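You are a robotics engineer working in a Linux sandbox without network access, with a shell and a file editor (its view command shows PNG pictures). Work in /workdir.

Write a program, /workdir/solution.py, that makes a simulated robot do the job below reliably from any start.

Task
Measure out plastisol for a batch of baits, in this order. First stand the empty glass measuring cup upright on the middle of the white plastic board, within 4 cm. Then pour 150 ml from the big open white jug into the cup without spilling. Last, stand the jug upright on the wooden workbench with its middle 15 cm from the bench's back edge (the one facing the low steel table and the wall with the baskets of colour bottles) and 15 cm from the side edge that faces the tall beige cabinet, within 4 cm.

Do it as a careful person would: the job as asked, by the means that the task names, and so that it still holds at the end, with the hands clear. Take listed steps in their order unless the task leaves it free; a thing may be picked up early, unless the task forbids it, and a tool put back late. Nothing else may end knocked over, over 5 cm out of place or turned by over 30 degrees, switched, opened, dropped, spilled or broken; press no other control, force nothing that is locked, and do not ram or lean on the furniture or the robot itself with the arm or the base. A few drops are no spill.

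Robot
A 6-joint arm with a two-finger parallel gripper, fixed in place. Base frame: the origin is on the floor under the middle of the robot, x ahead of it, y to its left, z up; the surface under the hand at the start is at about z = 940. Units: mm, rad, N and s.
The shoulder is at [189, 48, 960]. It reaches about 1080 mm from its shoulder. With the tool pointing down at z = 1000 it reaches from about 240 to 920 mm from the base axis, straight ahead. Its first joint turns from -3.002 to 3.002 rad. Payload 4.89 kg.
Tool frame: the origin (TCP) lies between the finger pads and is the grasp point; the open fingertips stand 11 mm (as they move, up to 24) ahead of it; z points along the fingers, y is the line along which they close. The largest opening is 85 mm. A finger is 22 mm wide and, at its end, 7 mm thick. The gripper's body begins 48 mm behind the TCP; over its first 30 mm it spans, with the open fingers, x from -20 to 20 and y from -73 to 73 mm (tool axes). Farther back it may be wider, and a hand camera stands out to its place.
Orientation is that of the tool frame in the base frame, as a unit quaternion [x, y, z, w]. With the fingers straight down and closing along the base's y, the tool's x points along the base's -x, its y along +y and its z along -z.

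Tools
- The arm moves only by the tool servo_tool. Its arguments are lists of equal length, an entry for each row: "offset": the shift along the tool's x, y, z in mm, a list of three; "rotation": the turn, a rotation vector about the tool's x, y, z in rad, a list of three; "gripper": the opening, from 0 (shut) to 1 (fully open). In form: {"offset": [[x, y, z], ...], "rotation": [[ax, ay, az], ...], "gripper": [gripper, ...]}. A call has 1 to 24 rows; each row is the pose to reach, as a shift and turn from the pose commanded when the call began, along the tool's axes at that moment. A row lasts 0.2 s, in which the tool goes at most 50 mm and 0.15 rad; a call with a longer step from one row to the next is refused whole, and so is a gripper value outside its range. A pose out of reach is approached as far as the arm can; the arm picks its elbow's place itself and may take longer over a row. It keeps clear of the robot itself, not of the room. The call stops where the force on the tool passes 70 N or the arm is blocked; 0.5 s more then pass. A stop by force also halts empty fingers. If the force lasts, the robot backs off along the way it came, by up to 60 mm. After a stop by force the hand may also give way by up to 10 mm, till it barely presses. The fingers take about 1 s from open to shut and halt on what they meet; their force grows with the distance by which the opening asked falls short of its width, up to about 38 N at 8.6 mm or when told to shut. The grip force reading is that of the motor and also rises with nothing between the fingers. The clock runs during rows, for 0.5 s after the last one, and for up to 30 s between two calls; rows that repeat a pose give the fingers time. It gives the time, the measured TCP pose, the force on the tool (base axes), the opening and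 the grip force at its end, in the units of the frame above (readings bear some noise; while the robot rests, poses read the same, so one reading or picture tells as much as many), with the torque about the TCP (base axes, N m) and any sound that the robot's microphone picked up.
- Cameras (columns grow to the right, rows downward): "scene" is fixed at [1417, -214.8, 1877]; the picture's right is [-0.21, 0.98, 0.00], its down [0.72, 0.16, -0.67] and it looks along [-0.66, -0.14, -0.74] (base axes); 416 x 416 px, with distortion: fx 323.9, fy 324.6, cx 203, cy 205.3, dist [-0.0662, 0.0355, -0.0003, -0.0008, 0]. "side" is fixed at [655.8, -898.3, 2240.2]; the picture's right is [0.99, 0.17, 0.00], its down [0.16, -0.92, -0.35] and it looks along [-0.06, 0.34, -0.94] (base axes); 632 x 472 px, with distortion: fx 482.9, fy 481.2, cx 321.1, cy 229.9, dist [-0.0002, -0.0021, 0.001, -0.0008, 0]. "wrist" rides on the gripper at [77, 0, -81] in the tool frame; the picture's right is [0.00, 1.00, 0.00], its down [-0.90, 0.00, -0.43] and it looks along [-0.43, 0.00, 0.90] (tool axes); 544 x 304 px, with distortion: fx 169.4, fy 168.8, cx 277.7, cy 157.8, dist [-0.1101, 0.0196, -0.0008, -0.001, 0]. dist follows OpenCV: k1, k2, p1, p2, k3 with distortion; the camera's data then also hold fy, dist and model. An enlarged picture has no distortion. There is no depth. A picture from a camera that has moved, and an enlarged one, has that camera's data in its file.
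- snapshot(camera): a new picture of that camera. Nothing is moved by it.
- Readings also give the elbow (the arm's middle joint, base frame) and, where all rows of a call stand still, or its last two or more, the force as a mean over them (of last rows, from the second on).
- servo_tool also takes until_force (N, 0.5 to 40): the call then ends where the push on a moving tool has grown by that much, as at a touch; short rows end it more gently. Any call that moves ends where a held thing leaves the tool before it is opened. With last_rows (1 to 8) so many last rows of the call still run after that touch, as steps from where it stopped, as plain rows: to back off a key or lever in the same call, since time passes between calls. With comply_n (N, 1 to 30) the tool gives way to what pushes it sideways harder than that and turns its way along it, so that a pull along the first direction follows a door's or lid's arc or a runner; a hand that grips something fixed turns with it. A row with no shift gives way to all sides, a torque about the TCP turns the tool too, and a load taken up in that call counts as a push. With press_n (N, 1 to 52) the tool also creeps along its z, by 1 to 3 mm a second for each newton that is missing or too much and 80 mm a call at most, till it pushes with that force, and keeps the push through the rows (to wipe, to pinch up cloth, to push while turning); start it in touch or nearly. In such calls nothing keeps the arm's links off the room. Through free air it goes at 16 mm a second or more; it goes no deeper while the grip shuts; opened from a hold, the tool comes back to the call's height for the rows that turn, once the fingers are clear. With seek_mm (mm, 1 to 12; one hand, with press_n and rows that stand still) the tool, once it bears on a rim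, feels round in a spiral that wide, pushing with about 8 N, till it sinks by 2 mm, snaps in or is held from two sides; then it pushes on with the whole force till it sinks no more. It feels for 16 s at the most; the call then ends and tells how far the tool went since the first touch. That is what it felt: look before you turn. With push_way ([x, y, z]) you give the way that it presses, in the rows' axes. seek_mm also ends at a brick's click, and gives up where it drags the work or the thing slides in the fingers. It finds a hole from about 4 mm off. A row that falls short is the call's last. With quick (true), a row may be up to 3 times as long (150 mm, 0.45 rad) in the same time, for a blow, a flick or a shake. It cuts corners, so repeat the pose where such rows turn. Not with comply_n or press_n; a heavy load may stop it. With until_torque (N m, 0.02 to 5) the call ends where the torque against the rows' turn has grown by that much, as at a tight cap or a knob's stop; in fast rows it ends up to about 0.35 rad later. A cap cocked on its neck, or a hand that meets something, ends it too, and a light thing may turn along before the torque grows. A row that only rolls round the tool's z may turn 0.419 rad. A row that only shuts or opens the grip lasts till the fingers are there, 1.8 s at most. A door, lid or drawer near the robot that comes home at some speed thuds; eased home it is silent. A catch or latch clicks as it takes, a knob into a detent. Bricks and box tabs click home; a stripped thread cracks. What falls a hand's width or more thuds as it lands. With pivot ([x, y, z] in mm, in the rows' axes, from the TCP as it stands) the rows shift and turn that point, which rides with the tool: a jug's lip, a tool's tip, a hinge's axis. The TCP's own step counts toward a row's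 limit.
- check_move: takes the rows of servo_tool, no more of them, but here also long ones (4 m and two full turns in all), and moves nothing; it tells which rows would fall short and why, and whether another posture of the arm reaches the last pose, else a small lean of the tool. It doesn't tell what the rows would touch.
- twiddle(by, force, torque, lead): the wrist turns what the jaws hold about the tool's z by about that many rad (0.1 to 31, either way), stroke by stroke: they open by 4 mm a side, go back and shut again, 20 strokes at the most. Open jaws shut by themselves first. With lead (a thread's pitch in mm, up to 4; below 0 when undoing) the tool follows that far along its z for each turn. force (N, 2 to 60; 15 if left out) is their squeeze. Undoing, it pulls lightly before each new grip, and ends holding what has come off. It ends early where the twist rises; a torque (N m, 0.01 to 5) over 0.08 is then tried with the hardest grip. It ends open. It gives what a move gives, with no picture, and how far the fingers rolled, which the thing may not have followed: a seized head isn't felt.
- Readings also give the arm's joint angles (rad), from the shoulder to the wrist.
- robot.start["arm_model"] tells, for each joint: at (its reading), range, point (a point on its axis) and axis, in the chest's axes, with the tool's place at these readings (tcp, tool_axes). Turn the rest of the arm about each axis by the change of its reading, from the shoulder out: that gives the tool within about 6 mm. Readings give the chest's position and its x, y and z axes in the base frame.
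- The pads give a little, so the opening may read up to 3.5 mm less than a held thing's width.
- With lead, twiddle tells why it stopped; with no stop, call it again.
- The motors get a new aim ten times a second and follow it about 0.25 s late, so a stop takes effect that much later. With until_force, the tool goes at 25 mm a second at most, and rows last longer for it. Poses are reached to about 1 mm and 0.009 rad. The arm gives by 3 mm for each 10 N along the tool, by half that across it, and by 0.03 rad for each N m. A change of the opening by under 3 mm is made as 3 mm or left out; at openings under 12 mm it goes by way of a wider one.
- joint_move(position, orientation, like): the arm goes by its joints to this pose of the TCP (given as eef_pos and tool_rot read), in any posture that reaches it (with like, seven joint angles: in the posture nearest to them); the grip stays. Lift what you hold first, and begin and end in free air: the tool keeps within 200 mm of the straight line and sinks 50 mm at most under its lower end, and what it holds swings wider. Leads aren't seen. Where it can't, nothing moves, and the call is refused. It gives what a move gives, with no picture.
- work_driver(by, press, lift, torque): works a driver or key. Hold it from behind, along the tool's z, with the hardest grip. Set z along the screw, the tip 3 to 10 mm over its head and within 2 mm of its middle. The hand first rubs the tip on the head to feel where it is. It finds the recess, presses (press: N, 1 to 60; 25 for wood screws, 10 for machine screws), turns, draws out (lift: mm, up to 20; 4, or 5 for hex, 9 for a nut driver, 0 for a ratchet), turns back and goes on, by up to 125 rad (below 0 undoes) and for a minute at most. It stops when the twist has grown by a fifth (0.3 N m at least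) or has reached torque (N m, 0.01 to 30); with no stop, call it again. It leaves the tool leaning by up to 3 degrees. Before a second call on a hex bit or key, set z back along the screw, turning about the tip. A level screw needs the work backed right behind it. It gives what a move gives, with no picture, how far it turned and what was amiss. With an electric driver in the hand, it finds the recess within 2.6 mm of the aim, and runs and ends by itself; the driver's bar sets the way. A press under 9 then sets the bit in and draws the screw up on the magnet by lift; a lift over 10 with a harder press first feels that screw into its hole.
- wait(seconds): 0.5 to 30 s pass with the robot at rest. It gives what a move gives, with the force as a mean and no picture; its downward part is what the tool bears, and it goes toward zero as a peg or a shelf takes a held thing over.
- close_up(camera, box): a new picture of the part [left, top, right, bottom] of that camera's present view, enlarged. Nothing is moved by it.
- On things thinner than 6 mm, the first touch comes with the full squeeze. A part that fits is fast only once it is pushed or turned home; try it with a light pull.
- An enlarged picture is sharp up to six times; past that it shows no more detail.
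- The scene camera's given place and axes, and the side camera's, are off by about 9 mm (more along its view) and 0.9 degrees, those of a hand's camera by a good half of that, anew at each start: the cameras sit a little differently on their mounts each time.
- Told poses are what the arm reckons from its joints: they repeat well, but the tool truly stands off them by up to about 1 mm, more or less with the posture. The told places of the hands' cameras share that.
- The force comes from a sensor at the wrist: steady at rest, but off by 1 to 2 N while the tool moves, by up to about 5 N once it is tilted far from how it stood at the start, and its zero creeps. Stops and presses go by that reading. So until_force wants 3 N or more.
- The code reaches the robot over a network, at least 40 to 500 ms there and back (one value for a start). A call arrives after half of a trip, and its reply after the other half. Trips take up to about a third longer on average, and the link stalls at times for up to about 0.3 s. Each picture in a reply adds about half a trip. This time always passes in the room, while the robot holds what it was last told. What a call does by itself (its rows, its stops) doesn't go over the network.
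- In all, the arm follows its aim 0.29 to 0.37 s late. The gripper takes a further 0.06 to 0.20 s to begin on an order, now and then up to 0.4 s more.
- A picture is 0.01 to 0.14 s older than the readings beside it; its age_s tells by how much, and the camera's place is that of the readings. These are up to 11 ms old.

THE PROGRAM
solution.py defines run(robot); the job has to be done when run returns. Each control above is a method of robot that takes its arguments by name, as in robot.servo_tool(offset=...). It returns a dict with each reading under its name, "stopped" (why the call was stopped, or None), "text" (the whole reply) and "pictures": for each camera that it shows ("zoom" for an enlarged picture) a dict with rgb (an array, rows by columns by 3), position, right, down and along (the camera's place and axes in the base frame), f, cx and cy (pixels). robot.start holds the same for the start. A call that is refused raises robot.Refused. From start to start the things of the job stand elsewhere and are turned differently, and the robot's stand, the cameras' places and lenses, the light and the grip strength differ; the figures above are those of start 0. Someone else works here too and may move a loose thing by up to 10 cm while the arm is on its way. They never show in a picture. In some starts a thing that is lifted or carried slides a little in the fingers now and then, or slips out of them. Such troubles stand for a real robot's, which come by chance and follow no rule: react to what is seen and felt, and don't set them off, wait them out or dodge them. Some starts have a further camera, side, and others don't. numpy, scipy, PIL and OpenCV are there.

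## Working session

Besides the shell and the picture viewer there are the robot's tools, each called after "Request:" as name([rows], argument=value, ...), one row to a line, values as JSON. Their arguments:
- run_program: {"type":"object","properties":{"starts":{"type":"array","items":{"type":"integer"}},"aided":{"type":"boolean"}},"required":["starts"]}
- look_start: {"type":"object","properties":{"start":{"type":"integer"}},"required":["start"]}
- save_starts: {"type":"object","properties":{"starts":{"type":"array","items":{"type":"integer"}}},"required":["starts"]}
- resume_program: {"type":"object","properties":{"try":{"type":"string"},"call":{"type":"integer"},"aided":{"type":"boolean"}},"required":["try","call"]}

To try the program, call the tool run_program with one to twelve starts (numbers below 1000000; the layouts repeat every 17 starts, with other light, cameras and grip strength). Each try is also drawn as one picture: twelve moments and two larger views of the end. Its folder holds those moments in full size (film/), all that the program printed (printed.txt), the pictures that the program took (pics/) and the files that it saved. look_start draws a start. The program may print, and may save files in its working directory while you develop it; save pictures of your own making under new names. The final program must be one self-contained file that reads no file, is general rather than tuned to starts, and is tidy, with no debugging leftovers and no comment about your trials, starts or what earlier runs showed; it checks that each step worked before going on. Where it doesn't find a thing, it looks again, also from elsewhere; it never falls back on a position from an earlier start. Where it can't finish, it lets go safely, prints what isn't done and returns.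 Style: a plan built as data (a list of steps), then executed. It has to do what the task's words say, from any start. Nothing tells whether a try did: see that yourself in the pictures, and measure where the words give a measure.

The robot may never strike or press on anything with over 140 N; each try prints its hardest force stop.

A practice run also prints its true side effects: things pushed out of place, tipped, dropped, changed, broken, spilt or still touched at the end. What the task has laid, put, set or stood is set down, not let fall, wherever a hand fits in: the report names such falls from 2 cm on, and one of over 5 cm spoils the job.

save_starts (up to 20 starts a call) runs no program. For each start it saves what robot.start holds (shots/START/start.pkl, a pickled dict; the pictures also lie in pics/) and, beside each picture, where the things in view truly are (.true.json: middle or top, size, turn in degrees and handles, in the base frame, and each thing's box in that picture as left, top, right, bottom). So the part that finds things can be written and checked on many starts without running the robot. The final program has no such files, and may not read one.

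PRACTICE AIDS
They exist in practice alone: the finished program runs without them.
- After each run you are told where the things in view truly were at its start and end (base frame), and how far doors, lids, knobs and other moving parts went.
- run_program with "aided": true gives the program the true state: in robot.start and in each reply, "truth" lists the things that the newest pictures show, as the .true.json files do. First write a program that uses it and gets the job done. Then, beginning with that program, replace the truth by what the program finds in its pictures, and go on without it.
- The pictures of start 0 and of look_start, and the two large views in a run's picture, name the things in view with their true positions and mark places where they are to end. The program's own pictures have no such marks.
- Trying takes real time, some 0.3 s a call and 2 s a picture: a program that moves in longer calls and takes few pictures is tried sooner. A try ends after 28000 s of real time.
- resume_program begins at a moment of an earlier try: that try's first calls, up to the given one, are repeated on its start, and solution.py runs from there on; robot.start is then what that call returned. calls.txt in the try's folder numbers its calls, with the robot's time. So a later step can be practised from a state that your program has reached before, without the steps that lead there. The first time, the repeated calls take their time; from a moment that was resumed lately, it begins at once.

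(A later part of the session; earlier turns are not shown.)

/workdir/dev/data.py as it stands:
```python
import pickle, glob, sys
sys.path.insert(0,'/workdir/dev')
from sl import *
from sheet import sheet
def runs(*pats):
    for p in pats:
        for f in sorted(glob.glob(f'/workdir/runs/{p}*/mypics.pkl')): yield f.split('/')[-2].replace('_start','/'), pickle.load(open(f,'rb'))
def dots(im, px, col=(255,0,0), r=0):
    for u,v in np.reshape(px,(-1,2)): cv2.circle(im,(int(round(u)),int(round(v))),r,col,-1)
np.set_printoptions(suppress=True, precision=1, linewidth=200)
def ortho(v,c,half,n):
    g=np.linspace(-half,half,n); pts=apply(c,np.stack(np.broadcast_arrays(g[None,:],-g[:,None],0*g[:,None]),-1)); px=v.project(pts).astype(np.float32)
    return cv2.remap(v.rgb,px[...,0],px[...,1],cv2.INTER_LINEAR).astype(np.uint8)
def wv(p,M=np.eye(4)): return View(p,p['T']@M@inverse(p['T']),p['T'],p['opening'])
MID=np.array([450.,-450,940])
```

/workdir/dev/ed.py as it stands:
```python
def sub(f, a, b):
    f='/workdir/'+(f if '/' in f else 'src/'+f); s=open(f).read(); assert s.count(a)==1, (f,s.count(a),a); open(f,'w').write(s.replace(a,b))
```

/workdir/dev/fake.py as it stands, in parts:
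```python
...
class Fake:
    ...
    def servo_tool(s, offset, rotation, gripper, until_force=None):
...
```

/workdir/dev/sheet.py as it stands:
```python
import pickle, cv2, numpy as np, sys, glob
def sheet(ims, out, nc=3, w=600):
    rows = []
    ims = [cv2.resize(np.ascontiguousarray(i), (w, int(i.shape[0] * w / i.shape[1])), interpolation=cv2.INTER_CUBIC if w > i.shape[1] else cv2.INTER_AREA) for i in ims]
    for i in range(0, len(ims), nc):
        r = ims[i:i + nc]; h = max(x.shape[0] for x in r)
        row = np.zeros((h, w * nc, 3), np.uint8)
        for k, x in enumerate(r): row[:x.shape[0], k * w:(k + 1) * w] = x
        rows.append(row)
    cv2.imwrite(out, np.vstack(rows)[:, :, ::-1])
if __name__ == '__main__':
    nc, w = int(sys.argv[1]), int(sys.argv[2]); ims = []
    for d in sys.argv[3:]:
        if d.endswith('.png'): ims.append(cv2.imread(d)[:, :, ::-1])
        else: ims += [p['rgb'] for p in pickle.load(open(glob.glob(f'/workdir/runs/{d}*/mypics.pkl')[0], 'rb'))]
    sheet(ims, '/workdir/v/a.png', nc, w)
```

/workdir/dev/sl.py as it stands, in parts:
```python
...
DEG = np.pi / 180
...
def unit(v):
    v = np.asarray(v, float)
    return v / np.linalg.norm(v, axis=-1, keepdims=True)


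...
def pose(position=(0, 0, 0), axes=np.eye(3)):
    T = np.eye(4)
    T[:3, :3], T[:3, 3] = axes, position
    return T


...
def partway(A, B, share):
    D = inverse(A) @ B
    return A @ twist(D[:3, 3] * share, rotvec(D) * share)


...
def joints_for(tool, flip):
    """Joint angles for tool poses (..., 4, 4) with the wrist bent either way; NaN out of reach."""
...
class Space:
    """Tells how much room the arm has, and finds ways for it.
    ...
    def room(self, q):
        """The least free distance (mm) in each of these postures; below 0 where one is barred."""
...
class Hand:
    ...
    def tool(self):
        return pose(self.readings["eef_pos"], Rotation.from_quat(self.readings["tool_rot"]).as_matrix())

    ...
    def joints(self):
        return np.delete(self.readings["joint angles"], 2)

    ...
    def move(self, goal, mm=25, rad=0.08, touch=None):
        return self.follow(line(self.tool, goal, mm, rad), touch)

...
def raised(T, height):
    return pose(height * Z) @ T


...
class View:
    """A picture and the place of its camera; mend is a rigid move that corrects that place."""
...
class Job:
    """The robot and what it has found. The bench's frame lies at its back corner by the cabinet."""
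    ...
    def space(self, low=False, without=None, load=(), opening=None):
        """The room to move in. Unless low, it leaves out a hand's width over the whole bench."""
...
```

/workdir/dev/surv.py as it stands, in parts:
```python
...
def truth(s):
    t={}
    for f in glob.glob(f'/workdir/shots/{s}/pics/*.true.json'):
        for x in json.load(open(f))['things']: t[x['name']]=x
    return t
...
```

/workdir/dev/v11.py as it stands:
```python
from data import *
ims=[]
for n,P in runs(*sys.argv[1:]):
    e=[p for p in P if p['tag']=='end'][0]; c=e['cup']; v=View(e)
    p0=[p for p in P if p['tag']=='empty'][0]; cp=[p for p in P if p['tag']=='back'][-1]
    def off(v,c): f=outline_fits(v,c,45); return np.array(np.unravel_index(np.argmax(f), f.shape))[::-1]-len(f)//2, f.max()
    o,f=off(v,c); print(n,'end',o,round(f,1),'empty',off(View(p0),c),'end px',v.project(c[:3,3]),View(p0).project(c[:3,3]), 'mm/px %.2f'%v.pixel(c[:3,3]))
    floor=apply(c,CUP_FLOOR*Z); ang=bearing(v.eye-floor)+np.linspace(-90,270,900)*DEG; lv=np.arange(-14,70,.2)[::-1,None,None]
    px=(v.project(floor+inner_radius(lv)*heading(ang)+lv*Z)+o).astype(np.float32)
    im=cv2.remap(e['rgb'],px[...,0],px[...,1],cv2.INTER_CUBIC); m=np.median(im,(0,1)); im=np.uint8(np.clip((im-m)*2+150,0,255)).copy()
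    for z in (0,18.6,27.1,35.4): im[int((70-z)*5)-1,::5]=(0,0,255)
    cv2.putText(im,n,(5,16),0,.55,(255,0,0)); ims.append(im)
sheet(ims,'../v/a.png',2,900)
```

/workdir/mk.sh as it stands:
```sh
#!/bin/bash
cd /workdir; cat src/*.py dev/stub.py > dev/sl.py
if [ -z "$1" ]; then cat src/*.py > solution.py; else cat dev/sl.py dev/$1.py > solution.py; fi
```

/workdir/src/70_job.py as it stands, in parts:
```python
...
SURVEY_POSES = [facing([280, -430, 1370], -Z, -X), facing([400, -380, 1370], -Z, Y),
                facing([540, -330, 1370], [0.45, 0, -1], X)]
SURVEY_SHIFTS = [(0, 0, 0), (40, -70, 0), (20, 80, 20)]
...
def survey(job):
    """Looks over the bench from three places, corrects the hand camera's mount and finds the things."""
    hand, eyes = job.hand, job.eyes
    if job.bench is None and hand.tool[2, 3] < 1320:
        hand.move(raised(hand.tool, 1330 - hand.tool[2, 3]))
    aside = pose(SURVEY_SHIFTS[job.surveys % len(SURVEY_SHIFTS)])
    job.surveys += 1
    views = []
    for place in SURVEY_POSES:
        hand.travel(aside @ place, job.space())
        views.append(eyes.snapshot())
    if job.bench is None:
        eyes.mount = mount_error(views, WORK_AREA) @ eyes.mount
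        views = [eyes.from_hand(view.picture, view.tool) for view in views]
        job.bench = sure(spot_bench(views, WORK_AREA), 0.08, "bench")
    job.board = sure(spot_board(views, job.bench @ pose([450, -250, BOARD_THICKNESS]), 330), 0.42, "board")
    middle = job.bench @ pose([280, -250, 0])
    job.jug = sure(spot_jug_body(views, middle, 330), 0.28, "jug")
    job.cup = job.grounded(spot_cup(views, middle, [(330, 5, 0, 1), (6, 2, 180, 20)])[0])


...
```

Request:
run_program(starts=[34,105,122,128,133,137], aided=true)

```text
start 34: the program ran to its end; ended at 188 s after 144 calls; force stops 0; side effects: none; picture: runs/046_start34/film.png
truly, at the start (base frame, mm): measuring cup middle [270.0, -500.0, 998.0], turned 0.0 degrees; white board top [680.0, -372.0, 950.0], turned 0.0 degrees; plastisol jug middle [261.0, -314.0, 1084.0], turned 4.0 degrees; workbench top top [670.0, -630.0, 940.0], turned 0.0 degrees
truly, at the end (base frame, mm): measuring cup middle [665.0, -359.0, 1009.0], turned -45.0 degrees; white board top [680.0, -372.0, 950.0], turned 0.0 degrees; plastisol jug middle [330.0, -404.0, 1084.0], turned -136.0 degrees; workbench top top [670.0, -630.0, 940.0], turned 0.0 degrees; plastic board middle [680.0, -372.0, 945.0], turned 0.0 degrees
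 B24 b74 j64 c30 b46 c80 c87 [cup e[-2.  0.] 1 t18] c31 w5.9 W5.5 b76 c91 c97 [cup e[-0. -3.] 0 t52] afar 2.5 j73 j79 m87 h86 [jug e[ 2. -1.] 0 t57] j73 w37.4 W5.8 j62 j68 m84 h82 [jug e[-1.  2.] 1 t90] j57 w16.8 W4.2 (sag 0,-3 r81/1,17) (sag 1,0 r91/2,16) (sag 1,0 r91/2,16) afar 2.4 d0.00 
POUR az 225 cam -47 el 57 cupyaw -45 trip 0.10 grip 24 t128 |102 0 0 0 |103 0 0 0 |104 0 0 0 |105 0 0 0 |106 0 0 0 |108 3 24+12(g41/0.2) |109 70+23(g74/0.7) 94+16(g95/1.1) 111+10(g113/1.1) |110 125+14(g126/1.1) 130+14(g132/0.8) 135+13(g135/0.8) 140+13(g141/1.0) stop150 END 149+0(g148/0.3) (sag 0,-6 r91/2,16) (sag 1,0 r90/2,16) j60 j68 m79 h73 [jug e[-1. -2.] -1 t183] b76 c92 c97 [cup e[-1. -3.] -1 t185] Done: about 149 ml poured; the cup stands 8 mm and the jug 3 mm from their places.
t188 bench [ 180. -254.] board [ 680. -372.]

start 105: the program ran to its end; ended at 209 s after 174 calls; force stops 0; side effects: none; picture: runs/046_start105/film.png
truly, at the start (base frame, mm): measuring cup middle [370.0, -550.0, 998.0], turned 0.0 degrees; white board top [780.0, -422.0, 950.0], turned 0.0 degrees; plastisol jug middle [394.0, -376.0, 1084.0], turned 7.0 degrees; workbench top top [770.0, -680.0, 940.0], turned 0.0 degrees
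truly, at the end (base frame, mm): measuring cup middle [769.0, -410.0, 1009.0], turned -86.0 degrees; white board top [780.0, -422.0, 950.0], turned 0.0 degrees; plastisol jug middle [430.0, -454.0, 1084.0], turned -165.0 degrees; workbench top top [770.0, -680.0, 940.0], turned 0.0 degrees
 B19 b72 j59 c15 b45 c69 c81 [cup e[-2.  1.] 0 t14] c32 w5.6 W5.8 b73 c87 c97 [cup e[-1. -3.] -0 t49] afar 2.1 j69 j77 m92 h90 [jug e[-2. -0.] 0 t52] j69 w37.5 W5.9 j60 j69 m85 h90 [jug e[1. 2.] 0 t81] j42 w16.8 W7.0 (sag 1,0 r90/2,15) (sag 5,9 r90/5,16) (sag 5,-6 r55/6,16) afar 2.2 d0.04 
POUR az 105 cam 11 el 64 cupyaw -86 trip 0.10 grip 22 t117 |100 0 0 0 |101 0 0 0 |102 0 0 0 |103 0 0 0 |104 0 0 0 |105 0 0 0 |106 0 6 26+6(g26/0.3) |107 30+11(g26/0.8) 36+5(g26/0.6) |108 41+10(g41/0.7) 52+7(g85/0.0) |109 67+14(g82/0.2) 87+11(g81/0.1) |111 99+16(g93/0.1) 114+11(g98/0.0) |112 114+13(g91/0.3) 106+5(g95/0.4) |113 101+5(g91/0.2) 98+0(g91/0.3) stop99 END 95+0(g105/0.1) stop110 END 100+0(g105/0.1) dip114 stop113 END 99+0(g93/0.1) dip115 stop112 END 99+0(g101/0.1) dip116 stop114 END 142+0(g171/0.0) dip117 (sag 8,-6 r63/10,16) (sag 13,0 r82/15,19) j56 j65 m86 h93 [jug e[-3. -1.] -0 t204] b70 c88 c96 [cup e[-2. -3.] -1 t207] Done: about 142 ml poured; the cup stands 9 mm and the jug 4 mm from their places.
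t209 bench [ 280. -306.] board [ 777. -421.]

start 122: the program ran to its end; ended at 222 s after 151 calls; force stops 0; side effects: none; picture: runs/046_start122/film.png
truly, at the start (base frame, mm): measuring cup middle [370.0, -550.0, 998.0], turned 0.0 degrees; white board top [780.0, -422.0, 950.0], turned 0.0 degrees; plastisol jug middle [394.0, -376.0, 1084.0], turned 7.0 degrees; workbench top top [770.0, -680.0, 940.0], turned 0.0 degrees
truly, at the end (base frame, mm): measuring cup middle [790.0, -420.0, 1009.0], turned -143.0 degrees; white board top [780.0, -422.0, 950.0], turned 0.0 degrees; plastisol jug middle [428.0, -453.0, 1084.0], turned -165.0 degrees; workbench top top [770.0, -680.0, 940.0], turned 0.0 degrees
 B16 b66 j50 c6 b42 c57 c75 [cup e[-0. -1.] -1 t18] c22 w6.0 W6.7 b74 c78 c94 [cup e[-2. -1.] 0 t60] afar 2.3 j58 j70 m92 h89 [jug e[ 0. -1.] 1 t64] j58 w37.6 W5.6 j54 j65 m87 h89 [jug e[-0.  2.] 0 t97] j42 w16.8 W7.4 (sag 0,-6 r86/2,14) (sag 0,-6 r90/2,12) (sag 4,0 r85/6,14) afar 2.3 d0.00 
POUR az 165 cam 77 el 64 cupyaw -143 trip 0.30 grip 36 t139 |99 0 0 0 |100 0 0 0 |101 0 0 0 |102 0 0 0 |103 0 0 0 |104 0 0 0 |105 4 28+8(g43/0.4) |106 67+17(g73/0.4) 85+9(g84/0.2) |108 93+11(g89/0.2) 108+7(g28/0.0) |109 102+6(g101/0.2) 126+8(g133/0.8) |110 143+12(g145/0.7) stop155 END 151+0(g109/0.3) (sag 4,0 r85/6,14) (sag 6,3 r86/7,15) j53 j63 m87 h91 [jug e[-1. -2.] -0 t215] b71 c79 c95 [cup e[-1. -2.] 0 t218] Done: about 151 ml poured; the cup stands 7 mm and the jug 4 mm from their places.
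t222 bench [ 279. -304.] board [ 781. -422.]

start 128: the program ran to its end; ended at 224 s after 158 calls; force stops 0; side effects: none; picture: runs/046_start128/film.png
truly, at the start (base frame, mm): measuring cup middle [270.0, -450.0, 998.0], turned 0.0 degrees; white board top [680.0, -322.0, 950.0], turned 0.0 degrees; plastisol jug middle [370.0, -281.0, 1084.0], turned 165.0 degrees; workbench top top [670.0, -580.0, 940.0], turned 0.0 degrees
truly, at the end (base frame, mm): measuring cup middle [683.0, -328.0, 1009.0], turned 101.0 degrees; white board top [680.0, -322.0, 950.0], turned 0.0 degrees; plastisol jug middle [323.0, -363.0, 1084.0], turned -135.0 degrees; workbench top top [670.0, -580.0, 940.0], turned 0.0 degrees; plastic board middle [680.0, -322.0, 945.0], turned 0.0 degrees
 B24 b73 j54 c36 b51 c75 c88 [cup e[1. 1.] 0 t17] c26 w6.5 W6.1 b75 c92 c97 [cup e[0. 4.] 1 t56] afar 2.0 j69 j76 m89 h87 [jug e[1. 2.] 1 t60] j53 w37.6 W6.2 Could not bring the jug over the cup: stopped in row 6: the held thing left the tool; the commanded pose is now the measured one.
j73 j79 m86 h70 j60 j70 m89 h90 [jug e[2. 2.] 1 t86] j45 w37.6 W6.5 j60 j66 m91 h91 [jug e[2. 2.] -0 t110] j51 w16.8 W5.7 (sag 1,0 r83/2,15) (sag 1,0 r90/2,15) (sag 10,3 r90/10,17) afar 2.7 d0.02 
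POUR az 190 cam 101 el 67 cupyaw 102 trip 0.30 grip 40 t150 |102 0 0 0 |103 0 0 0 |104 0 0 0 |105 0 0 0 |106 0 0 0 |108 9+15(g66/0.0) 36+12(g33/0.1) |109 74+18(g71/0.3) 107+12(g113/0.2) |110 126+15(g128/0.6) 132+13(g129/0.3) 133+10(g132/0.5) 135+8(g132/0.5) 141+8(g152/0.2) stop150 END 151+0(g129/0.0) (sag 11,-3 r87/12,17) (sag 5,3 r79/20,18) j60 j69 m84 h75 [jug e[ 0. -2.] -2 t216] b74 c92 c97 [cup e[ 1. -0.] -2 t220] Done: about 151 ml poured; the cup stands 5 mm and the jug 13 mm from their places.
t224 bench [ 180. -206.] board [ 681. -323.]

start 133: the program ran to its end; ended at 26 s after 18 calls; force stops 0; side effects: none; picture: runs/046_start133/film.png
truly, at the start (base frame, mm): measuring cup middle [270.0, -500.0, 998.0], turned 0.0 degrees; white board top [680.0, -372.0, 950.0], turned 0.0 degrees; plastisol jug middle [261.0, -323.0, 1084.0], turned -10.0 degrees; workbench top top [670.0, -630.0, 940.0], turned 0.0 degrees; black stonefly middle [289.0, -706.0, 947.0], turned 50.0 degrees
truly, at the end (base frame, mm): measuring cup middle [270.0, -500.0, 998.0], turned 0.0 degrees; white board top [680.0, -372.0, 950.0], turned 0.0 degrees; plastisol jug middle [261.0, -323.0, 1084.0], turned -10.0 degrees; workbench top top [670.0, -630.0, 940.0], turned 0.0 degrees; black stonefly middle [289.0, -706.0, 947.0], turned 50.0 degrees
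 Could not find the bench, the board, the cup and the jug: a pose was out of reach.
Could not find the bench, the board, the cup and the jug: a pose was out of reach.
Could not find the bench, the board, the cup and the jug: a pose was out of reach.
Could not find the bench, the board, the cup and the jug: a pose was out of reach.
Could not find the bench, the board, the cup and the jug: a pose was out of reach.
Could not find the bench, the board, the cup and the jug: a pose was out of reach.
Not done: find the bench, the board, the cup and the jug; stand the cup on the middle of the board; check where the cup stands; bring the jug over the cup; pour 150 ml into the cup; stand the jug 15 cm from the bench's back and side edges; check both places and take the hand away.
Traceback (most recent call last):
  File "solution.py", line 1625, in run
    _run(R); job = jobs[0]; print('t%.0f bench' % job.hand.time, job.bench[:2, 3].round(), 'board', job.board[:2, 3].round())
                                                                 ~~~~~~~~~^^^^^^^
TypeError: 'NoneType' object is not subscriptable

start 137: the program ran to its end; ended at 202 s after 154 calls; force stops 0; side effects: none; picture: runs/046_start137/film.png
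truly, at the start (base frame, mm): measuring cup middle [320.0, -500.0, 998.0], turned 0.0 degrees; white board top [730.0, -372.0, 950.0], turned 0.0 degrees; plastisol jug middle [400.0, -326.0, 1084.0], turned -15.0 degrees; workbench top top [720.0, -630.0, 940.0], turned 0.0 degrees
truly, at the end (base frame, mm): measuring cup middle [736.0, -364.0, 1009.0], turned -114.0 degrees; white board top [730.0, -372.0, 950.0], turned 0.0 degrees; plastisol jug middle [388.0, -401.0, 1084.0], turned -165.0 degrees; workbench top top [720.0, -630.0, 940.0], turned 0.0 degrees
 B23 b67 j53 c25 b27 c77 c87 [cup e[-2. -1.] 1 t18] c28 Could not stand the cup on the middle of the board: the cup has been moved.
b34 c50 c62 b35 c72 c86 [cup e[-0.  2.] 0 t39] c35 w6.0 W6.0 b72 c92 c97 [cup e[-3. -3.] 1 t71] afar 2.3 j74 j81 m89 h93 [jug e[-2. -2.] -0 t74] j71 w37.6 W6.5 j64 j73 m85 h90 [jug e[-2.  2.] -0 t104] j55 w16.8 W5.8 (sag 0,-9 r86/2,14) (sag 1,3 r89/2,14) (sag 2,-3 r60/3,15) afar 2.1 d0.21 
POUR az 105 cam -11 el 61 cupyaw -113 trip 0.10 grip 32 t142 |102 0 0 0 |103 0 0 0 |104 0 0 0 |105 0 0 0 |106 0 0 0 |108 1 9 100+24(g95/0.2) 114+12(g103/0.1) |109 127+16(g118/0.0) 134+15(g148/0.1) stop150 END 156+0(g154/0.5) (sag 2,0 r59/3,15) (sag 10,9 r90/10,17) j61 j71 m85 h92 [jug e[-3. -2.] -0 t198] b72 c91 c97 [cup e[-3. -3.] 2 t200] Done: about 156 ml poured; the cup stands 7 mm and the jug 4 mm from their places.
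t202 bench [ 232. -254.] board [ 724. -372.]
```

```bash
cd /workdir && head -c 1500 runs/046_start133/calls.txt; cd dev; python3 -c "
from data import *
import glob
for s in list(range(0,20))+list(range(100,140)):
    d=pickle.load(open(f'../shots/{s}/start.pkl','rb')); print(s,d['eef_pos'],np.round(d['tool_rot'],2),np.round(d['joint angles'],2),d['opening'])
" | awk 'NR<=6 || NR>=50'; python3 v11.py '046*start34' '046*start105' '046*start122' '046*start128' '046*start137'
```

```text
1 1.1 s servo_tool
2 2.6 s wait
3 4.1 s servo_tool
4 5.5 s servo_tool
5 7.0 s wait
6 8.5 s servo_tool
7 9.8 s servo_tool
8 11.2 s wait
9 12.9 s servo_tool
10 14.3 s servo_tool
11 15.8 s wait
12 17.3 s servo_tool
13 18.6 s servo_tool
14 20.1 s wait
15 21.7 s servo_tool
16 23.0 s servo_tool
17 24.4 s wait
18 25.9 s servo_tool
0 [329.7, -341.2, 1308.6] [-0.  1.  0.  0.] [-1.2 -0.1  0.   1.2  1.1  1.6 -1.2] 85.2
1 [218.7, -320.5, 1310.8] [ 0.  1. -0.  0.] [-1.5 -0.3  0.   1.4  1.1  1.6 -1.5] 85.0
2 [33.6, -559.5, 1263.0] [0. 1. 0. 0.] [-1.9  0.2  0.   1.1  1.2  1.6 -1.9] 85.3
3 [474.4, 7.8, 1263.1] [0. 1. 0. 0.] [-0.3 -0.2  0.   1.4  1.2  1.6 -0.3] 85.2
4 [60.5, -526.5, 1263.2] [0. 1. 0. 0.] [-1.8  0.1  0.   1.2  1.3  1.6 -1.8] 85.3
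5 [216.5, -413.3, 1263.1] [0. 1. 0. 0.] [-1.5 -0.1  0.   1.4  1.2  1.6 -1.5] 85.2
129 [372.1, -225.7, 1357.3] [0. 1. 0. 0.] [-1.  -0.1  0.   1.1  1.   1.6 -1. ] 85.1
130 [294.1, -253.5, 1311.7] [0. 1. 0. 0.] [-1.2 -0.3  0.   1.4  1.1  1.6 -1.2] 85.3
131 [375.9, -96.5, 1307.2] [ 0.  1.  0. -0.] [-0.7 -0.3  0.   1.4  1.1  1.6 -0.7] 85.1
132 [267.1, -391.7, 1263.1] [0. 1. 0. 0.] [-1.4 -0.1  0.   1.4  1.2  1.6 -1.4] 85.3
133 [55.1, -521.3, 1262.3] [0. 1. 0. 0.] [-1.8  0.1  0.   1.2  1.3  1.6 -1.8] 85.2
134 [234.5, -309.3, 1378.6] [0. 1. 0. 0.] [-1.4 -0.2  0.   1.1  0.9  1.6 -1.4] 85.1
135 [384.3, -54.0, 1310.8] [0. 1. 0. 0.] [-0.6 -0.3  0.   1.4  1.1  1.6 -0.6] 85.2
136 [147.7, -509.8, 1262.9] [0. 1. 0. 0.] [-1.7  0.1  0.   1.2  1.3  1.6 -1.7] 85.0
137 [388.0, -13.8, 1303.6] [0. 1. 0. 0.] [-0.5 -0.3  0.   1.4  1.1  1.6 -0.5] 85.2
138 [446.9, -165.0, 1263.3] [0. 1. 0. 0.] [-0.7 -0.2  0.   1.4  1.2  1.6 -0.7] 85.3
139 [256.5, -373.6, 1349.0] [0. 1. 0. 0.] [-1.4 -0.1  0.   1.1  1.   1.6 -1.4] 85.1
046/34 end [ -9 -17] 2.8 empty (array([-10, -18]), np.float32(2.3140743)) end px [199.3 261.3] [199.3 261.3] mm/px 0.55
046/105 end [-62  50] 3.1 empty (array([-62,  52]), np.float32(2.1249864)) end px [214.8 252.9] [214.8 252.9] mm/px 0.54
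046/122 end [-24 -30] 3.0 empty (array([-25, -30]), np.float32(1.6843549)) end px [225. 247.] [225. 247.] mm/px 0.55
046/128 end [18 13] 3.0 empty (array([18, 14]), np.float32(2.2309382)) end px [224.3 244.2] [224.3 236.9] mm/px 0.56
046/137 end [ 11 -16] 2.7 empty (array([  7, -14]), np.float32(1.7875752)) end px [206.  255.6] [206.  255.6] mm/px 0.54
```

View /workdir/v/a.png

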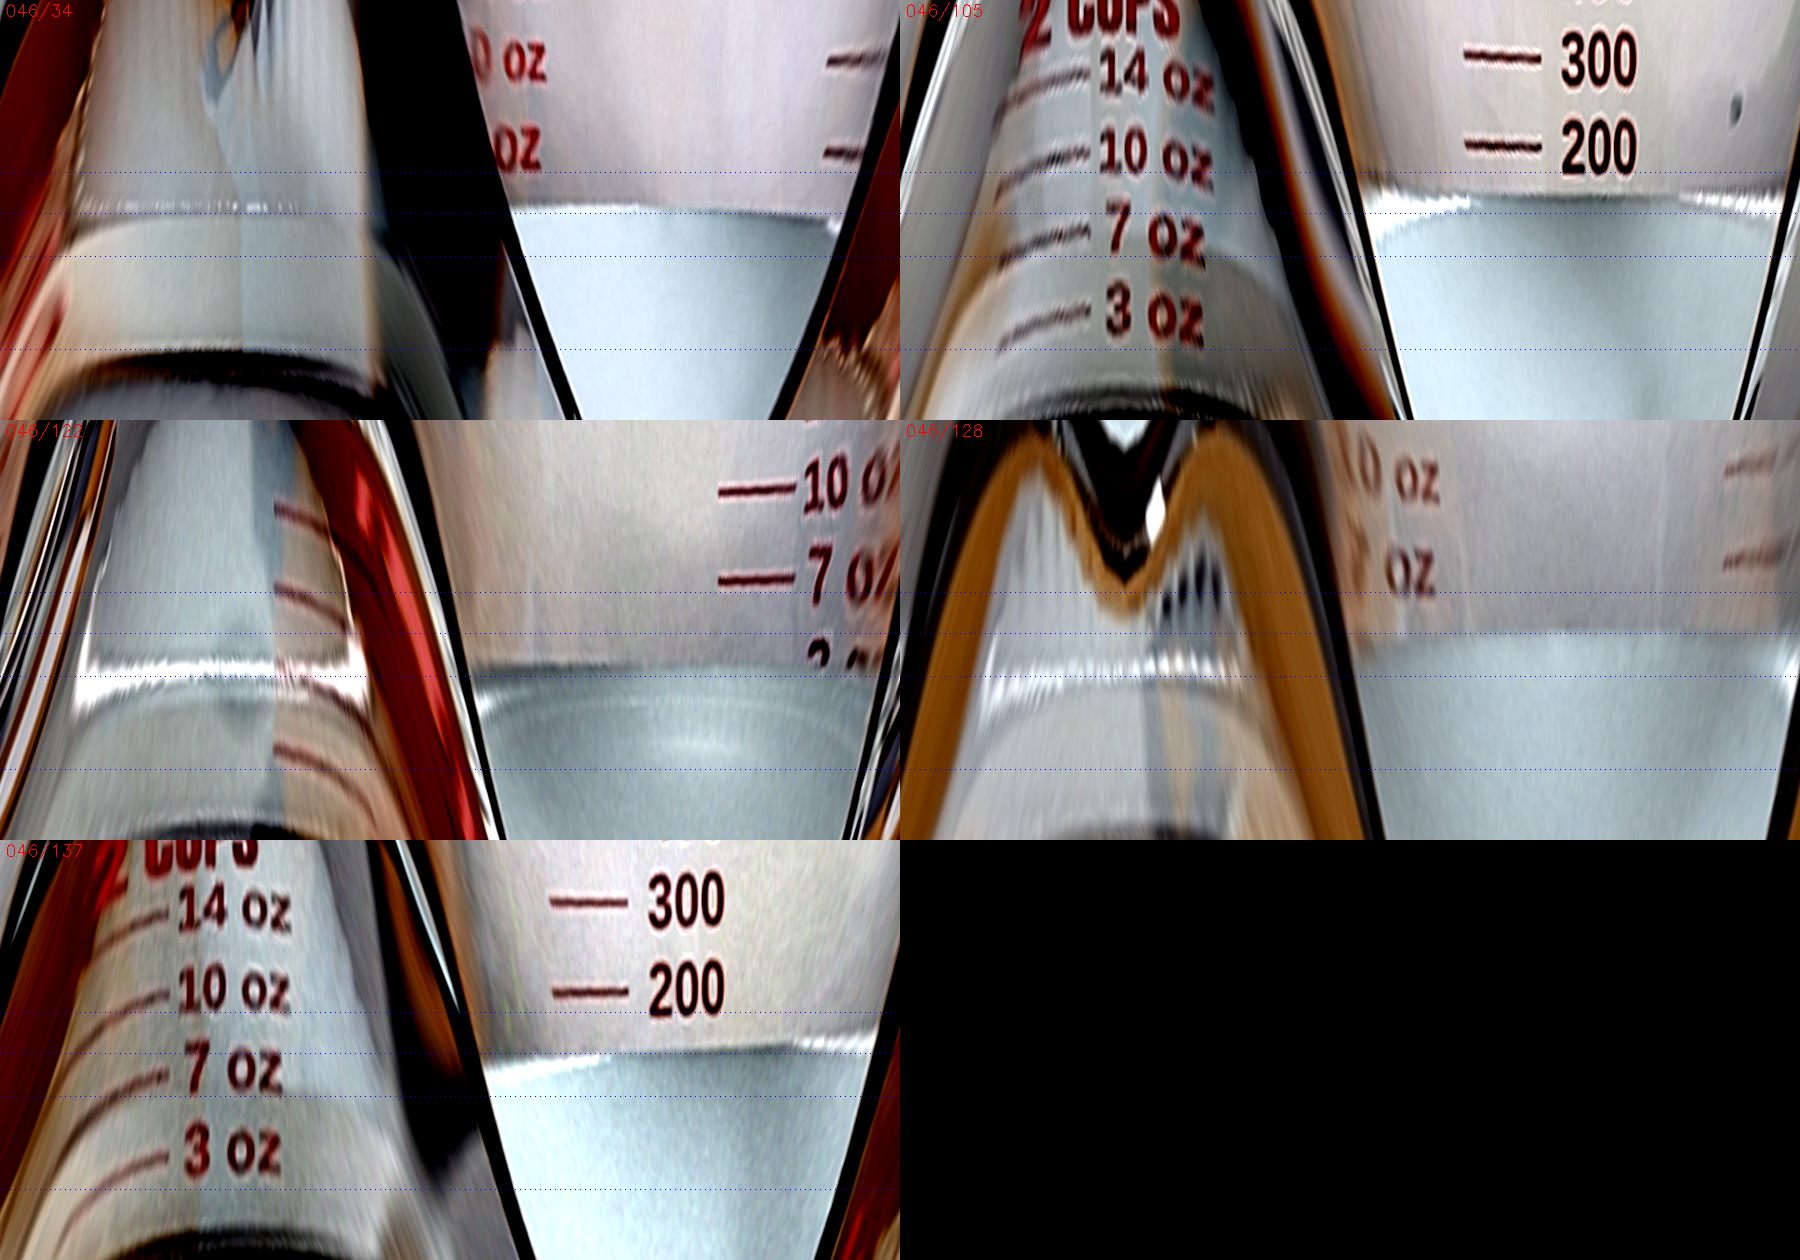

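```bash
cd /workdir && cat > dev/d4.py <<'EOF'
def run(robot):
    job = Job(robot); h = job.hand
    print(h.joints, job.space().room(h.joints))
    for dz in (10, 30, 68):
        print(robot.check_move(offset=[[0,0,-dz]], rotation=[[0,0,0]], gripper=[1])['text'][:400])
    r = robot.servo_tool(offset=[[0,0,-22],[0,0,-45],[0,0,-68]], rotation=[[0,0,0]]*3, gripper=[1]*3); print(r['text'][:900])
    print([ (j['at'], j['range']) for j in robot.start['arm_model']['joints']] if 'joints' in robot.start['arm_model'] else robot.start['arm_model'])
EOF
./mk.sh d4; cd dev; cat t6.py; python3 t6.py 100 140 | head -50
```

```text
from data import *
from surv import truth
for n in range(int(sys.argv[1]),int(sys.argv[2])):
    s=pickle.load(open(f'/workdir/shots/{n}/start.pkl','rb')); t=truth(n); b=np.array(t['white board']['top']); v=View(s['pictures']['scene']); d=v.eye-b
    print(n,'az %.0f el %.0f d %.0f'%(bearing(d)/DEG,np.arcsin(unit(d)[2])/DEG,np.linalg.norm(d)),(v.project(b)/[v.width,v.height]).round(1),'S' if 'side' in s['pictures'] else '',end=' | ')
100 az -66 el 43 d 1348 [0.6 0.6] S | 101 az -124 el 33 d 1380 [0.6 0.4] S | 102 az -26 el 42 d 1258 [0.6 0.6] S | 103 az -120 el 41 d 1364 [0.6 0.3] S | 104 az -147 el 47 d 1376 [0.6 0.3] S | 105 az 11 el 64 d 1230 [0.5 0.5] S | 106 az -135 el 37 d 1402 [0.7 0.4] S | 107 az -144 el 50 d 1363 [0.6 0.3] S | 108 az -89 el 50 d 1387 [0.6 0.5] S | 109 az 2 el 55 d 1204 [0.5 0.5] S | 110 az -73 el 37 d 1351 [0.6 0.6] S | 111 az -38 el 40 d 1255 [0.6 0.6] S | 112 az -87 el 52 d 1358 [0.6 0.5] S | 113 az -134 el 46 d 1365 [0.7 0.4] S | 114 az -82 el 32 d 1358 [0.6 0.5] S | 115 az -120 el 33 d 1699 [0.6 0.4] S | 116 az 7 el 51 d 1203 [0.5 0.5] S | 117 az -119 el 40 d 1394 [0.6 0.4] S | 118 az -114 el 35 d 1739 [0.6 0.4] S | 119 az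 -38 el 44 d 1298 [0.6 0.6] S | 120 az -158 el 54 d 1355 [0.6 0.3] S | 121 az -92 el 44 d 1758 [0.6 0.5] S | 122 az 77 el 65 d 1182 [0.4 0.6] S | 123 az -10 el 41 d 1200 [0.5 0.6] S | 124 az 2 el 40 d 1158 [0.5 0.5] S | 125 az -144 el 50 d 1350 [0.6 0.3] S | 126 az 4 el 53 d 1563 [0.5 0.6] S | 127 az -136 el 33 d 1691 [0.6 0.4] S | 128 az 101 el 67 d 1173 [0.4 0.6] S | 129 az -151 el 38 d 1684 [0.6 0.4] S | 130 az -138 el 45 d 1358 [0.6 0.4] S | 131 az -128 el 34 d 1351 [0.6 0.4] S | 132 az -91 el 53 d 1387 [0.6 0.5] S | 133 az -28 el 58 d 1635 [0.6 0.6] S | 134 az -84 el 51 d 1734 [0.6 0.5] S | 135 az -117 el 47 d 1369 [0.6 0.4] S | 136 az -13 el 51 d 1250 [0.7 0.8] S | 137 az -11 el 61 d 1277 [0.5 0.6] S | 138 az -99 el 51 d 1412 [0.6 0.4] S | 139 az -10 el 51 d 1227 [0.6 0.5] S | 
```

Request:
run_program(starts=[133], aided=true)

```text
start 133: the program ran to its end; ended at 3 s after 4 calls; force stops 0; side effects: none; picture: runs/047_start133/film.png
truly, at the start (base frame, mm): measuring cup middle [270.0, -500.0, 998.0], turned 0.0 degrees; white board top [680.0, -372.0, 950.0], turned 0.0 degrees; plastisol jug middle [261.0, -323.0, 1084.0], turned -10.0 degrees; workbench top top [670.0, -630.0, 940.0], turned 0.0 degrees; black stonefly middle [289.0, -706.0, 947.0], turned 50.0 degrees
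truly, at the end (base frame, mm): measuring cup middle [270.0, -500.0, 998.0], turned 0.0 degrees; white board top [680.0, -372.0, 950.0], turned 0.0 degrees; plastisol jug middle [261.0, -323.0, 1084.0], turned -10.0 degrees; workbench top top [670.0, -630.0, 940.0], turned 0.0 degrees; black stonefly middle [289.0, -706.0, 947.0], turned 50.0 degrees
[-1.84   0.073  1.185  1.257  1.571 -1.84 ] [-5.83686476]
would fall short: row 1 (row 1: the arm would meet the robot's body; short by 8.0 mm and 0.0 rad; no clear posture reaches the last pose from here; it does with the tool turned by [-0.192, 0.192, 0.0] rad about the base axes)
would fall short: row 1 (row 1: the arm would meet the robot's body; short by 28.0 mm and 0.0 rad; no clear posture reaches the last pose from here; it does with the tool turned by [-0.192, 0.192, 0.0] rad about the base axes)
would fall short: row 1 (row 1: the arm would meet the robot's body; short by 65.0 mm and 0.0 rad; no clear posture reaches the last pose from here; it does with the tool turned by [0.0, 0.262, 0.0] rad about the base axes)
time: 2.5
eef_pos: [55.1, -521.4, 1265.3]
tool_rot: [0.0, 1.0, 0.0, 0.0]
contact_force: [1.2, -0.2, 0.5]
wrist_torque: [0.0, 0.16, -0.04]
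opening: 85.2
gripper_force: 0.0
joint angles: [-1.84, 0.075, 0.0, 1.175, 1.25, 1.571, -1.84]
elbow: [58.0, -33.0, 1384.0]
out of reach, approached as far as the arm can: row 1 (row 1: the arm would meet the robot's body; short by 19.0 mm and 0.0 rad)
joints allow a turn about the tool's z of: [4.887, -1.222]
chest position: [-0.0, 0.0, 959.9]
chest axes: [[1.0, 0.0, 0.0], [0.0, 1.0, 0.0], [0.0, 0.0, 1.0]]
{'at': [-1.84028, 0.0733, 0.0, 1.18438, 1.25699, 1.5708, -1.83958], 'range': [[-2.96706, 2.96706], [-1.65806, 1.95477], [0.0, 0.0], [0.03491, 2.86234], [-1.15192, 4.76475], [-2.96706, 2.96706], [-3.05433, 3.05433]], 'point': [[60.0, 0.0, 0.0], [193.0, -36.7, 0.0], [193.0, -36.7, 0.0], [58.5, -31.8, 423.9], [-40.8, -391.3, 544.7], [81.6, -425.1, 544.7], [55.0, -521.5, 444.6]], 'axis': [[0.0, 0.0, 1.0], [0.9639, -0.2662, 0.0], [0.0, 0.0, 0.0], [0.9639, -0.2662, 0.0], [-0.9639, 0.2662, 0.0], [0.2662, 0.9639, 0.0005], [0.0001, 0.0005, -1.0]], 'slides': [False, False, False, False, False, False, False], 'tcp': [55.0, -521.4, 302.6], 'tool_axes': [[-1.0, 0.0006, -0.0001], [0.0006, 1.0, 0.0005], [0.0001, 0.0005, -1.0]]}
```

```bash
cd /workdir/dev && python3 - <<'EOF'
from data import *
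from surv import truth
out=[]
for n in list(range(0,20))+list(range(100,140)):
    s=pickle.load(open(f'/workdir/shots/{n}/start.pkl','rb')); t=truth(n); b=np.array(t['white board']['top'])
    if 'side' in s['pictures']:
        v=View(s['pictures']['side']); d=v.eye-b; out.append('%d:%.0f/%.0f'%(n,np.arcsin(unit(d)[2])/DEG,np.linalg.norm(d)))
    else: out.append('%d:-'%n)
print(' '.join(out))
class R: pass
for n in list(range(0,20))+list(range(100,140)):
    r=R(); r.start=pickle.load(open(f'/workdir/shots/{n}/start.pkl','rb')); job=Job(r); h=job.hand; sp=job.space()
    if h.tool[2,3]<1320:
        q=joints_for(raised(h.tool,1330-h.tool[2,3]),1); q2=q.copy(); q2[0]=max(q[0],-1.5)
        own=Space([],[],85)
        if own.room(q)[0]<30: print(n,h.joints.round(2).tolist(),h.tool[:3,3],own.room([h.joints,q,q2]).round(),sp.room([h.joints,q,q2]).round())
EOF
```

```text
0:68/1394 1:79/1292 2:77/1350 3:79/1334 4:70/1358 5:75/1315 6:77/1282 7:84/1320 8:72/1322 9:71/1318 10:71/1308 11:77/1305 12:74/1291 13:78/1276 14:78/1319 15:75/1289 16:75/1311 17:82/1355 18:75/1296 19:74/1325 100:71/1284 101:77/1307 102:76/1316 103:75/1331 104:75/1314 105:78/1305 106:81/1356 107:81/1328 108:78/1282 109:77/1304 110:77/1332 111:75/1296 112:82/1313 113:74/1277 114:80/1293 115:70/1320 116:75/1354 117:75/1292 118:79/1301 119:76/1337 120:77/1337 121:77/1326 122:72/1312 123:74/1320 124:83/1321 125:72/1277 126:87/1300 127:75/1314 128:74/1337 129:77/1332 130:79/1295 131:74/1271 132:79/1286 133:70/1337 134:74/1329 135:77/1303 136:74/1334 137:78/1341 138:75/1320 139:85/1301
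1 [-1.5, -0.27, 1.36, 1.08, 1.57, -1.49] [ 218.7 -320.5 1310.8] [-12. -12. -12.] [-12. -12. -12.]
2 [-1.86, 0.17, 1.07, 1.24, 1.57, -1.86] [  33.6 -559.5 1263. ] [ 7.  8. 51.] [  4. -18.  29.]
3 [-0.31, -0.19, 1.43, 1.24, 1.57, -0.31] [ 474.4    7.8 1263.1] [21. 28. 28.] [21. 28. 28.]
4 [-1.83, 0.09, 1.17, 1.26, 1.57, -1.83] [  60.5 -526.5 1263.2] [-2. -5. 35.] [-2. -5. 35.]
5 [-1.52, -0.12, 1.37, 1.25, 1.57, -1.52] [ 216.5 -413.3 1263.1] [6. 1. 3.] [3. 1. 3.]
7 [-1.54, -0.27, 1.36, 1.09, 1.57, -1.54] [ 205.1 -329.6 1308.8] [-16. -16. -12.] [-16. -16. -12.]
9 [-1.87, 0.17, 1.07, 1.24, 1.57, -1.88] [  25.  -559.6 1263.1] [ 6.  7. 51.] [  2. -20.  28.]
11 [-1.62, 0.13, 1.12, 1.25, 1.57, -1.62] [ 167.2 -535.1 1263.2] [28. 28. 45.] [ 3. 23. 40.]
14 [-1.84, 0.17, 1.08, 1.24, 1.57, -1.84] [  43.7 -558.4 1263.2] [ 8.  9. 50.] [  8. -15.  30.]
15 [-1.61, -0.09, 1.34, 1.25, 1.57, -1.61] [ 174.7 -441.2 1263. ] [-3. -8.  9.] [-3. -8.  9.]
16 [-1.28, -0.16, 1.4, 1.26, 1.58, -1.28] [ 304.5 -352.3 1263. ] [31. 28. 28.] [ 3. 28. 28.]
19 [-1.49, -0.08, 1.34, 1.26, 1.57, -1.49] [ 229.7 -426.1 1263.1] [14. 12. 12.] [ 3. 12. 12.]
100 [-1.57, -0.29, 1.44, 1.15, 1.57, -1.57] [ 193.6 -336.4 1284.3] [-18. -20. -12.] [-18. -20. -12.]
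102 [-1.67, 0.1, 1.15, 1.25, 1.57, -1.67] [ 140.9 -525.4 1263.4] [19. 15. 37.] [ 6. 15. 37.]
106 [-1.35, -0.08, 1.2, 1.12, 1.57, -1.35] [ 284.3 -379.7 1311.8] [23. 24. 24.] [23. 24. 24.]
108 [-1.71, 0.18, 0.96, 1.14, 1.57, -1.71] [ 117.9 -547.5 1299.1] [18. 20. 47.] [18.  8. 36.]
109 [-1.76, 0.18, 1.07, 1.24, 1.57, -1.77] [  86.5 -559.6 1262.7] [17. 20. 52.] [15. -8. 27.]
111 [-1.46, -0.18, 1.42, 1.24, 1.57, -1.46] [ 235.8 -377.  1263.7] [6. 2. 2.] [4. 2. 2.]
112 [-0.64, -0.34, 1.39, 1.06, 1.57, -0.64] [ 381.3  -73.8 1313. ] [10.  9.  9.] [10.  9.  9.]
115 [-0.33, -0.19, 1.43, 1.24, 1.57, -0.33] [ 473.9    0.3 1263.7] [22. 29. 29.] [22. 29. 29.]
116 [-1.62, 0.13, 1.12, 1.25, 1.57, -1.62] [ 167.4 -535.2 1263.3] [28. 28. 44.] [ 3. 24. 40.]
118 [-1.45, -0.3, 1.45, 1.14, 1.57, -1.44] [ 232.2 -310.6 1286. ] [-6. -8. -8.] [-6. -8. -8.]
119 [-1.61, 0.19, 0.9, 1.09, 1.57, -1.61] [ 174.8 -532.9 1316.7] [29. 30. 44.] [29. 26. 41.]
120 [-0.35, -0.19, 1.43, 1.24, 1.57, -0.35] [ 474.7   -6.8 1263.2] [23. 29. 29.] [23. 29. 29.]
122 [-1.56, -0.08, 1.28, 1.2, 1.57, -1.56] [ 198.9 -430.1 1284.9] [-0. -2.  7.] [-0. -2.  7.]
124 [-1.57, -0.09, 1.35, 1.25, 1.57, -1.57] [ 194.8 -432.7 1263.4] [ 2. -3.  7.] [ 2. -3.  7.]
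126 [-1.52, -0.15, 1.4, 1.25, 1.57, -1.52] [ 212.6 -401.3 1263.1] [ 3. -4. -0.] [ 3. -4. -0.]
130 [-1.22, -0.3, 1.37, 1.07, 1.57, -1.22] [ 294.1 -253.5 1311.7] [7. 7. 7.] [7. 7. 7.]
131 [-0.71, -0.34, 1.41, 1.07, 1.57, -0.71] [ 375.9  -96.5 1307.2] [12. 10. 10.] [12. 10. 10.]
132 [-1.39, -0.12, 1.37, 1.25, 1.57, -1.39] [ 267.1 -391.7 1263.1] [21. 19. 19.] [ 3. 19. 19.]
133 [-1.84, 0.07, 1.18, 1.26, 1.57, -1.84] [  55.1 -521.3 1262.3] [ -6. -10.  33.] [ -6. -10.  33.]
135 [-0.58, -0.34, 1.4, 1.06, 1.57, -0.59] [ 384.3  -54.  1310.8] [10.  8.  8.] [10.  8.  8.]
136 [-1.66, 0.06, 1.2, 1.26, 1.57, -1.66] [ 147.7 -509.8 1262.9] [15. 12. 31.] [ 2. 12. 31.]
137 [-0.46, -0.35, 1.42, 1.08, 1.57, -0.46] [ 388.   -13.8 1303.6] [9. 6. 6.] [9. 6. 6.]
```

```bash
cd /workdir/dev && python3 - <<'EOF'
from ed import sub
sub('70_job.py','''    if job.bench is None and hand.tool[2, 3] < 1320:
        hand.move(raised(hand.tool, 1330 - hand.tool[2, 3]))
    aside = pose(SURVEY_SHIFTS[job.surveys % len(SURVEY_SHIFTS)])
    job.surveys += 1
''','''    aside = pose(SURVEY_SHIFTS[job.surveys % len(SURVEY_SHIFTS)])
    job.surveys += 1
    if job.surveys == 1:
        # Up from the things on the bench and away from the robot's own head.
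        way = SURVEY_POSES[1][:3, 3] - hand.tool[:3, 3]
        hand.move(pose(way * [0.4, 0.4, 0.7]) @ hand.tool)
''')
EOF
cd .. && ./mk.sh d3 && cd dev && python3 - <<'EOF'
from data import *
class R: pass
for n in list(range(0,20))+list(range(100,140)):
    r=R(); r.start=pickle.load(open(f'/workdir/shots/{n}/start.pkl','rb')); job=Job(r); h=job.hand; sp=job.space()
    way = SURVEY_POSES[1][:3, 3] - h.tool[:3, 3]; g=pose(way * [0.4, 0.4, 0.7]) @ h.tool
    P=np.array([partway(h.tool,g,s) for s in np.linspace(0,1,5)]); q=joints_for(P,1); own=Space([],[],85).room(q); a=sp.room(q)
    w=sp.way(q[-1],joints_for(SURVEY_POSES[0],1))
    if own.min()<10 or a[-1]<15 or len(w)>1: print(n,own.round(),a[-1].round(),len(w))
print([Space([],[],85).room(joints_for(pose(s)@P,1))[0].round() for P in SURVEY_POSES for s in SURVEY_SHIFTS])
EOF
```

```text
1 [-12.  -5.   4.  12.  21.] 21.0 1
2 [ 7.  6.  6.  8. 14.] 14.0 1
4 [-2. -3. -0.  5. 13.] 13.0 1
5 [ 6. 10. 16. 24. 33.] 33.0 1
7 [-16.  -9.   0.   9.  18.] 18.0 1
8 [ 6.  9. 13. 18. 24.] 24.0 1
9 [ 6.  4.  4.  6. 12.] 12.0 1
14 [ 8.  7.  8. 11. 17.] 17.0 1
15 [-3.  1.  7. 16. 26.] 26.0 1
18 [10. 16. 21. 26. 32.] 32.0 1
100 [-17. -12.  -4.   7.  15.] 15.0 1
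103 [ 6.  9. 14. 19. 25.] 25.0 1
111 [ 6. 12. 16. 23. 34.] 34.0 1
118 [-6. -1.  7. 15. 23.] 23.0 1
121 [ 5. 10. 17. 25. 31.] 31.0 1
122 [-0.  6. 13. 23. 31.] 31.0 1
124 [ 2.  6. 12. 21. 30.] 30.0 1
126 [ 3.  7. 12. 20. 31.] 31.0 1
127 [ 5.  8. 13. 18. 24.] 24.0 1
128 [-0.  6. 13. 21. 29.] 29.0 1
130 [ 7. 13. 20. 26. 31.] 31.0 1
133 [-6. -6. -3.  3. 10.] 10.0 1
134 [-6.  2. 10. 18. 27.] 27.0 1
135 [10. 13. 16. 19. 24.] 24.0 1
137 [ 9. 11. 13. 16. 21.] 21.0 1
[np.float64(37.0), np.float64(73.0), np.float64(31.0), np.float64(76.0), np.float64(63.0), np.float64(68.0), np.float64(66.0), np.float64(108.0), np.float64(57.0)]
```

```bash
cd /workdir/dev && python3 - <<'EOF'
from ed import sub
sub('70_job.py','[0.4, 0.4, 0.7]','[0.6, 0.2, 0.7]')
from data import *
class R: pass
for n in list(range(0,20))+list(range(100,140)):
    r=R(); r.start=pickle.load(open(f'/workdir/shots/{n}/start.pkl','rb')); job=Job(r); h=job.hand; sp=job.space()
    way = SURVEY_POSES[1][:3, 3] - h.tool[:3, 3]; g=pose(way * [0.6, 0.2, 0.7]) @ h.tool
    P=np.array([partway(h.tool,g,s) for s in np.linspace(0,1,5)]); q=joints_for(P,1); own=Space([],[],85).room(q); a=sp.room(q)
    w=sp.way(q[-1],joints_for(SURVEY_POSES[0],1))
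    if own[1]<own[0]+3 and own.min()<25 or a[-1]<15 or len(w)>1: print(n,own.round(),a[-1].round(),len(w))
EOF
cat v10.py sheet.py; ls ../runs | tail -60 | tr '\n' ' '; python3 pick.py 5 380 empty any '046*'
```

```text
3 [21. 23. 22. 21. 20.] 20.0 1
8 [ 6.  7.  9. 12. 14.] 14.0 1
10 [22. 22. 23. 23. 24.] 24.0 1
13 [10. 12. 14. 17. 21.] 21.0 1
103 [ 6.  8. 10. 13. 16.] 16.0 1
112 [10. 12. 14. 15. 17.] 17.0 1
115 [22. 23. 22. 21. 21.] 21.0 1
120 [24. 24. 23. 22. 21.] 21.0 1
127 [ 5.  7.  9. 12. 14.] 14.0 1
131 [12. 14. 16. 17. 19.] 19.0 1
135 [10. 11. 13. 13. 15.] 15.0 1
137 [ 9. 10. 10. 11. 12.] 12.0 1
from data import *
ims=[]
for n,P in runs(*sys.argv[2:]):
    F=[p for p in P if p['tag'] in ('pour','back','end')][-int(sys.argv[1]):]
    for p in F:
        im=p['rgb'].copy(); cv2.putText(im,n+' '+p['tag']+(' %.1f %.0f+%.0f'%p['est'] if 'est' in p else ''),(5,16),0,.55,(255,0,0)); ims.append(im)
sheet(ims,'../v/a.png',5,390)
import pickle, cv2, numpy as np, sys, glob
def sheet(ims, out, nc=3, w=600):
    rows = []
    ims = [cv2.resize(np.ascontiguousarray(i), (w, int(i.shape[0] * w / i.shape[1])), interpolation=cv2.INTER_CUBIC if w > i.shape[1] else cv2.INTER_AREA) for i in ims]
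    for i in range(0, len(ims), nc):
        r = ims[i:i + nc]; h = max(x.shape[0] for x in r)
        row = np.zeros((h, w * nc, 3), np.uint8)
        for k, x in enumerate(r): row[:x.shape[0], k * w:(k + 1) * w] = x
        rows.append(row)
    cv2.imwrite(out, np.vstack(rows)[:, :, ::-1])
if __name__ == '__main__':
    nc, w = int(sys.argv[1]), int(sys.argv[2]); ims = []
    for d in sys.argv[3:]:
        if d.endswith('.png'): ims.append(cv2.imread(d)[:, :, ::-1])
        else: ims += [p['rgb'] for p in pickle.load(open(glob.glob(f'/workdir/runs/{d}*/mypics.pkl')[0], 'rb'))]
    sheet(ims, '/workdir/v/a.png', nc, w)
026_start11 026_start5 027_start11 028_start11 029_start11 030_start0 030_start1 030_start11 030_start2 030_start4 030_start5 031_start5 032_start5 033_start12 034_start12 035_start1 035_start12 035_start2 036_start1 037_start1 038_start20 038_start21 038_start22 038_start23 038_start24 038_start25 038_start26 038_start28 038_start30 038_start32 039_start21 039_start23 039_start25 039_start26 039_start27 039_start29 039_start31 039_start32 040_start33 040_start34 040_start35 041_start34 041_start36 041_start37 041_start38 041_start39 041_start40 041_start41 041_start42 042_start34 045_start34 045_start37 045_start41 046_start105 046_start122 046_start128 046_start133 046_start137 046_start34 047_start133 5
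```

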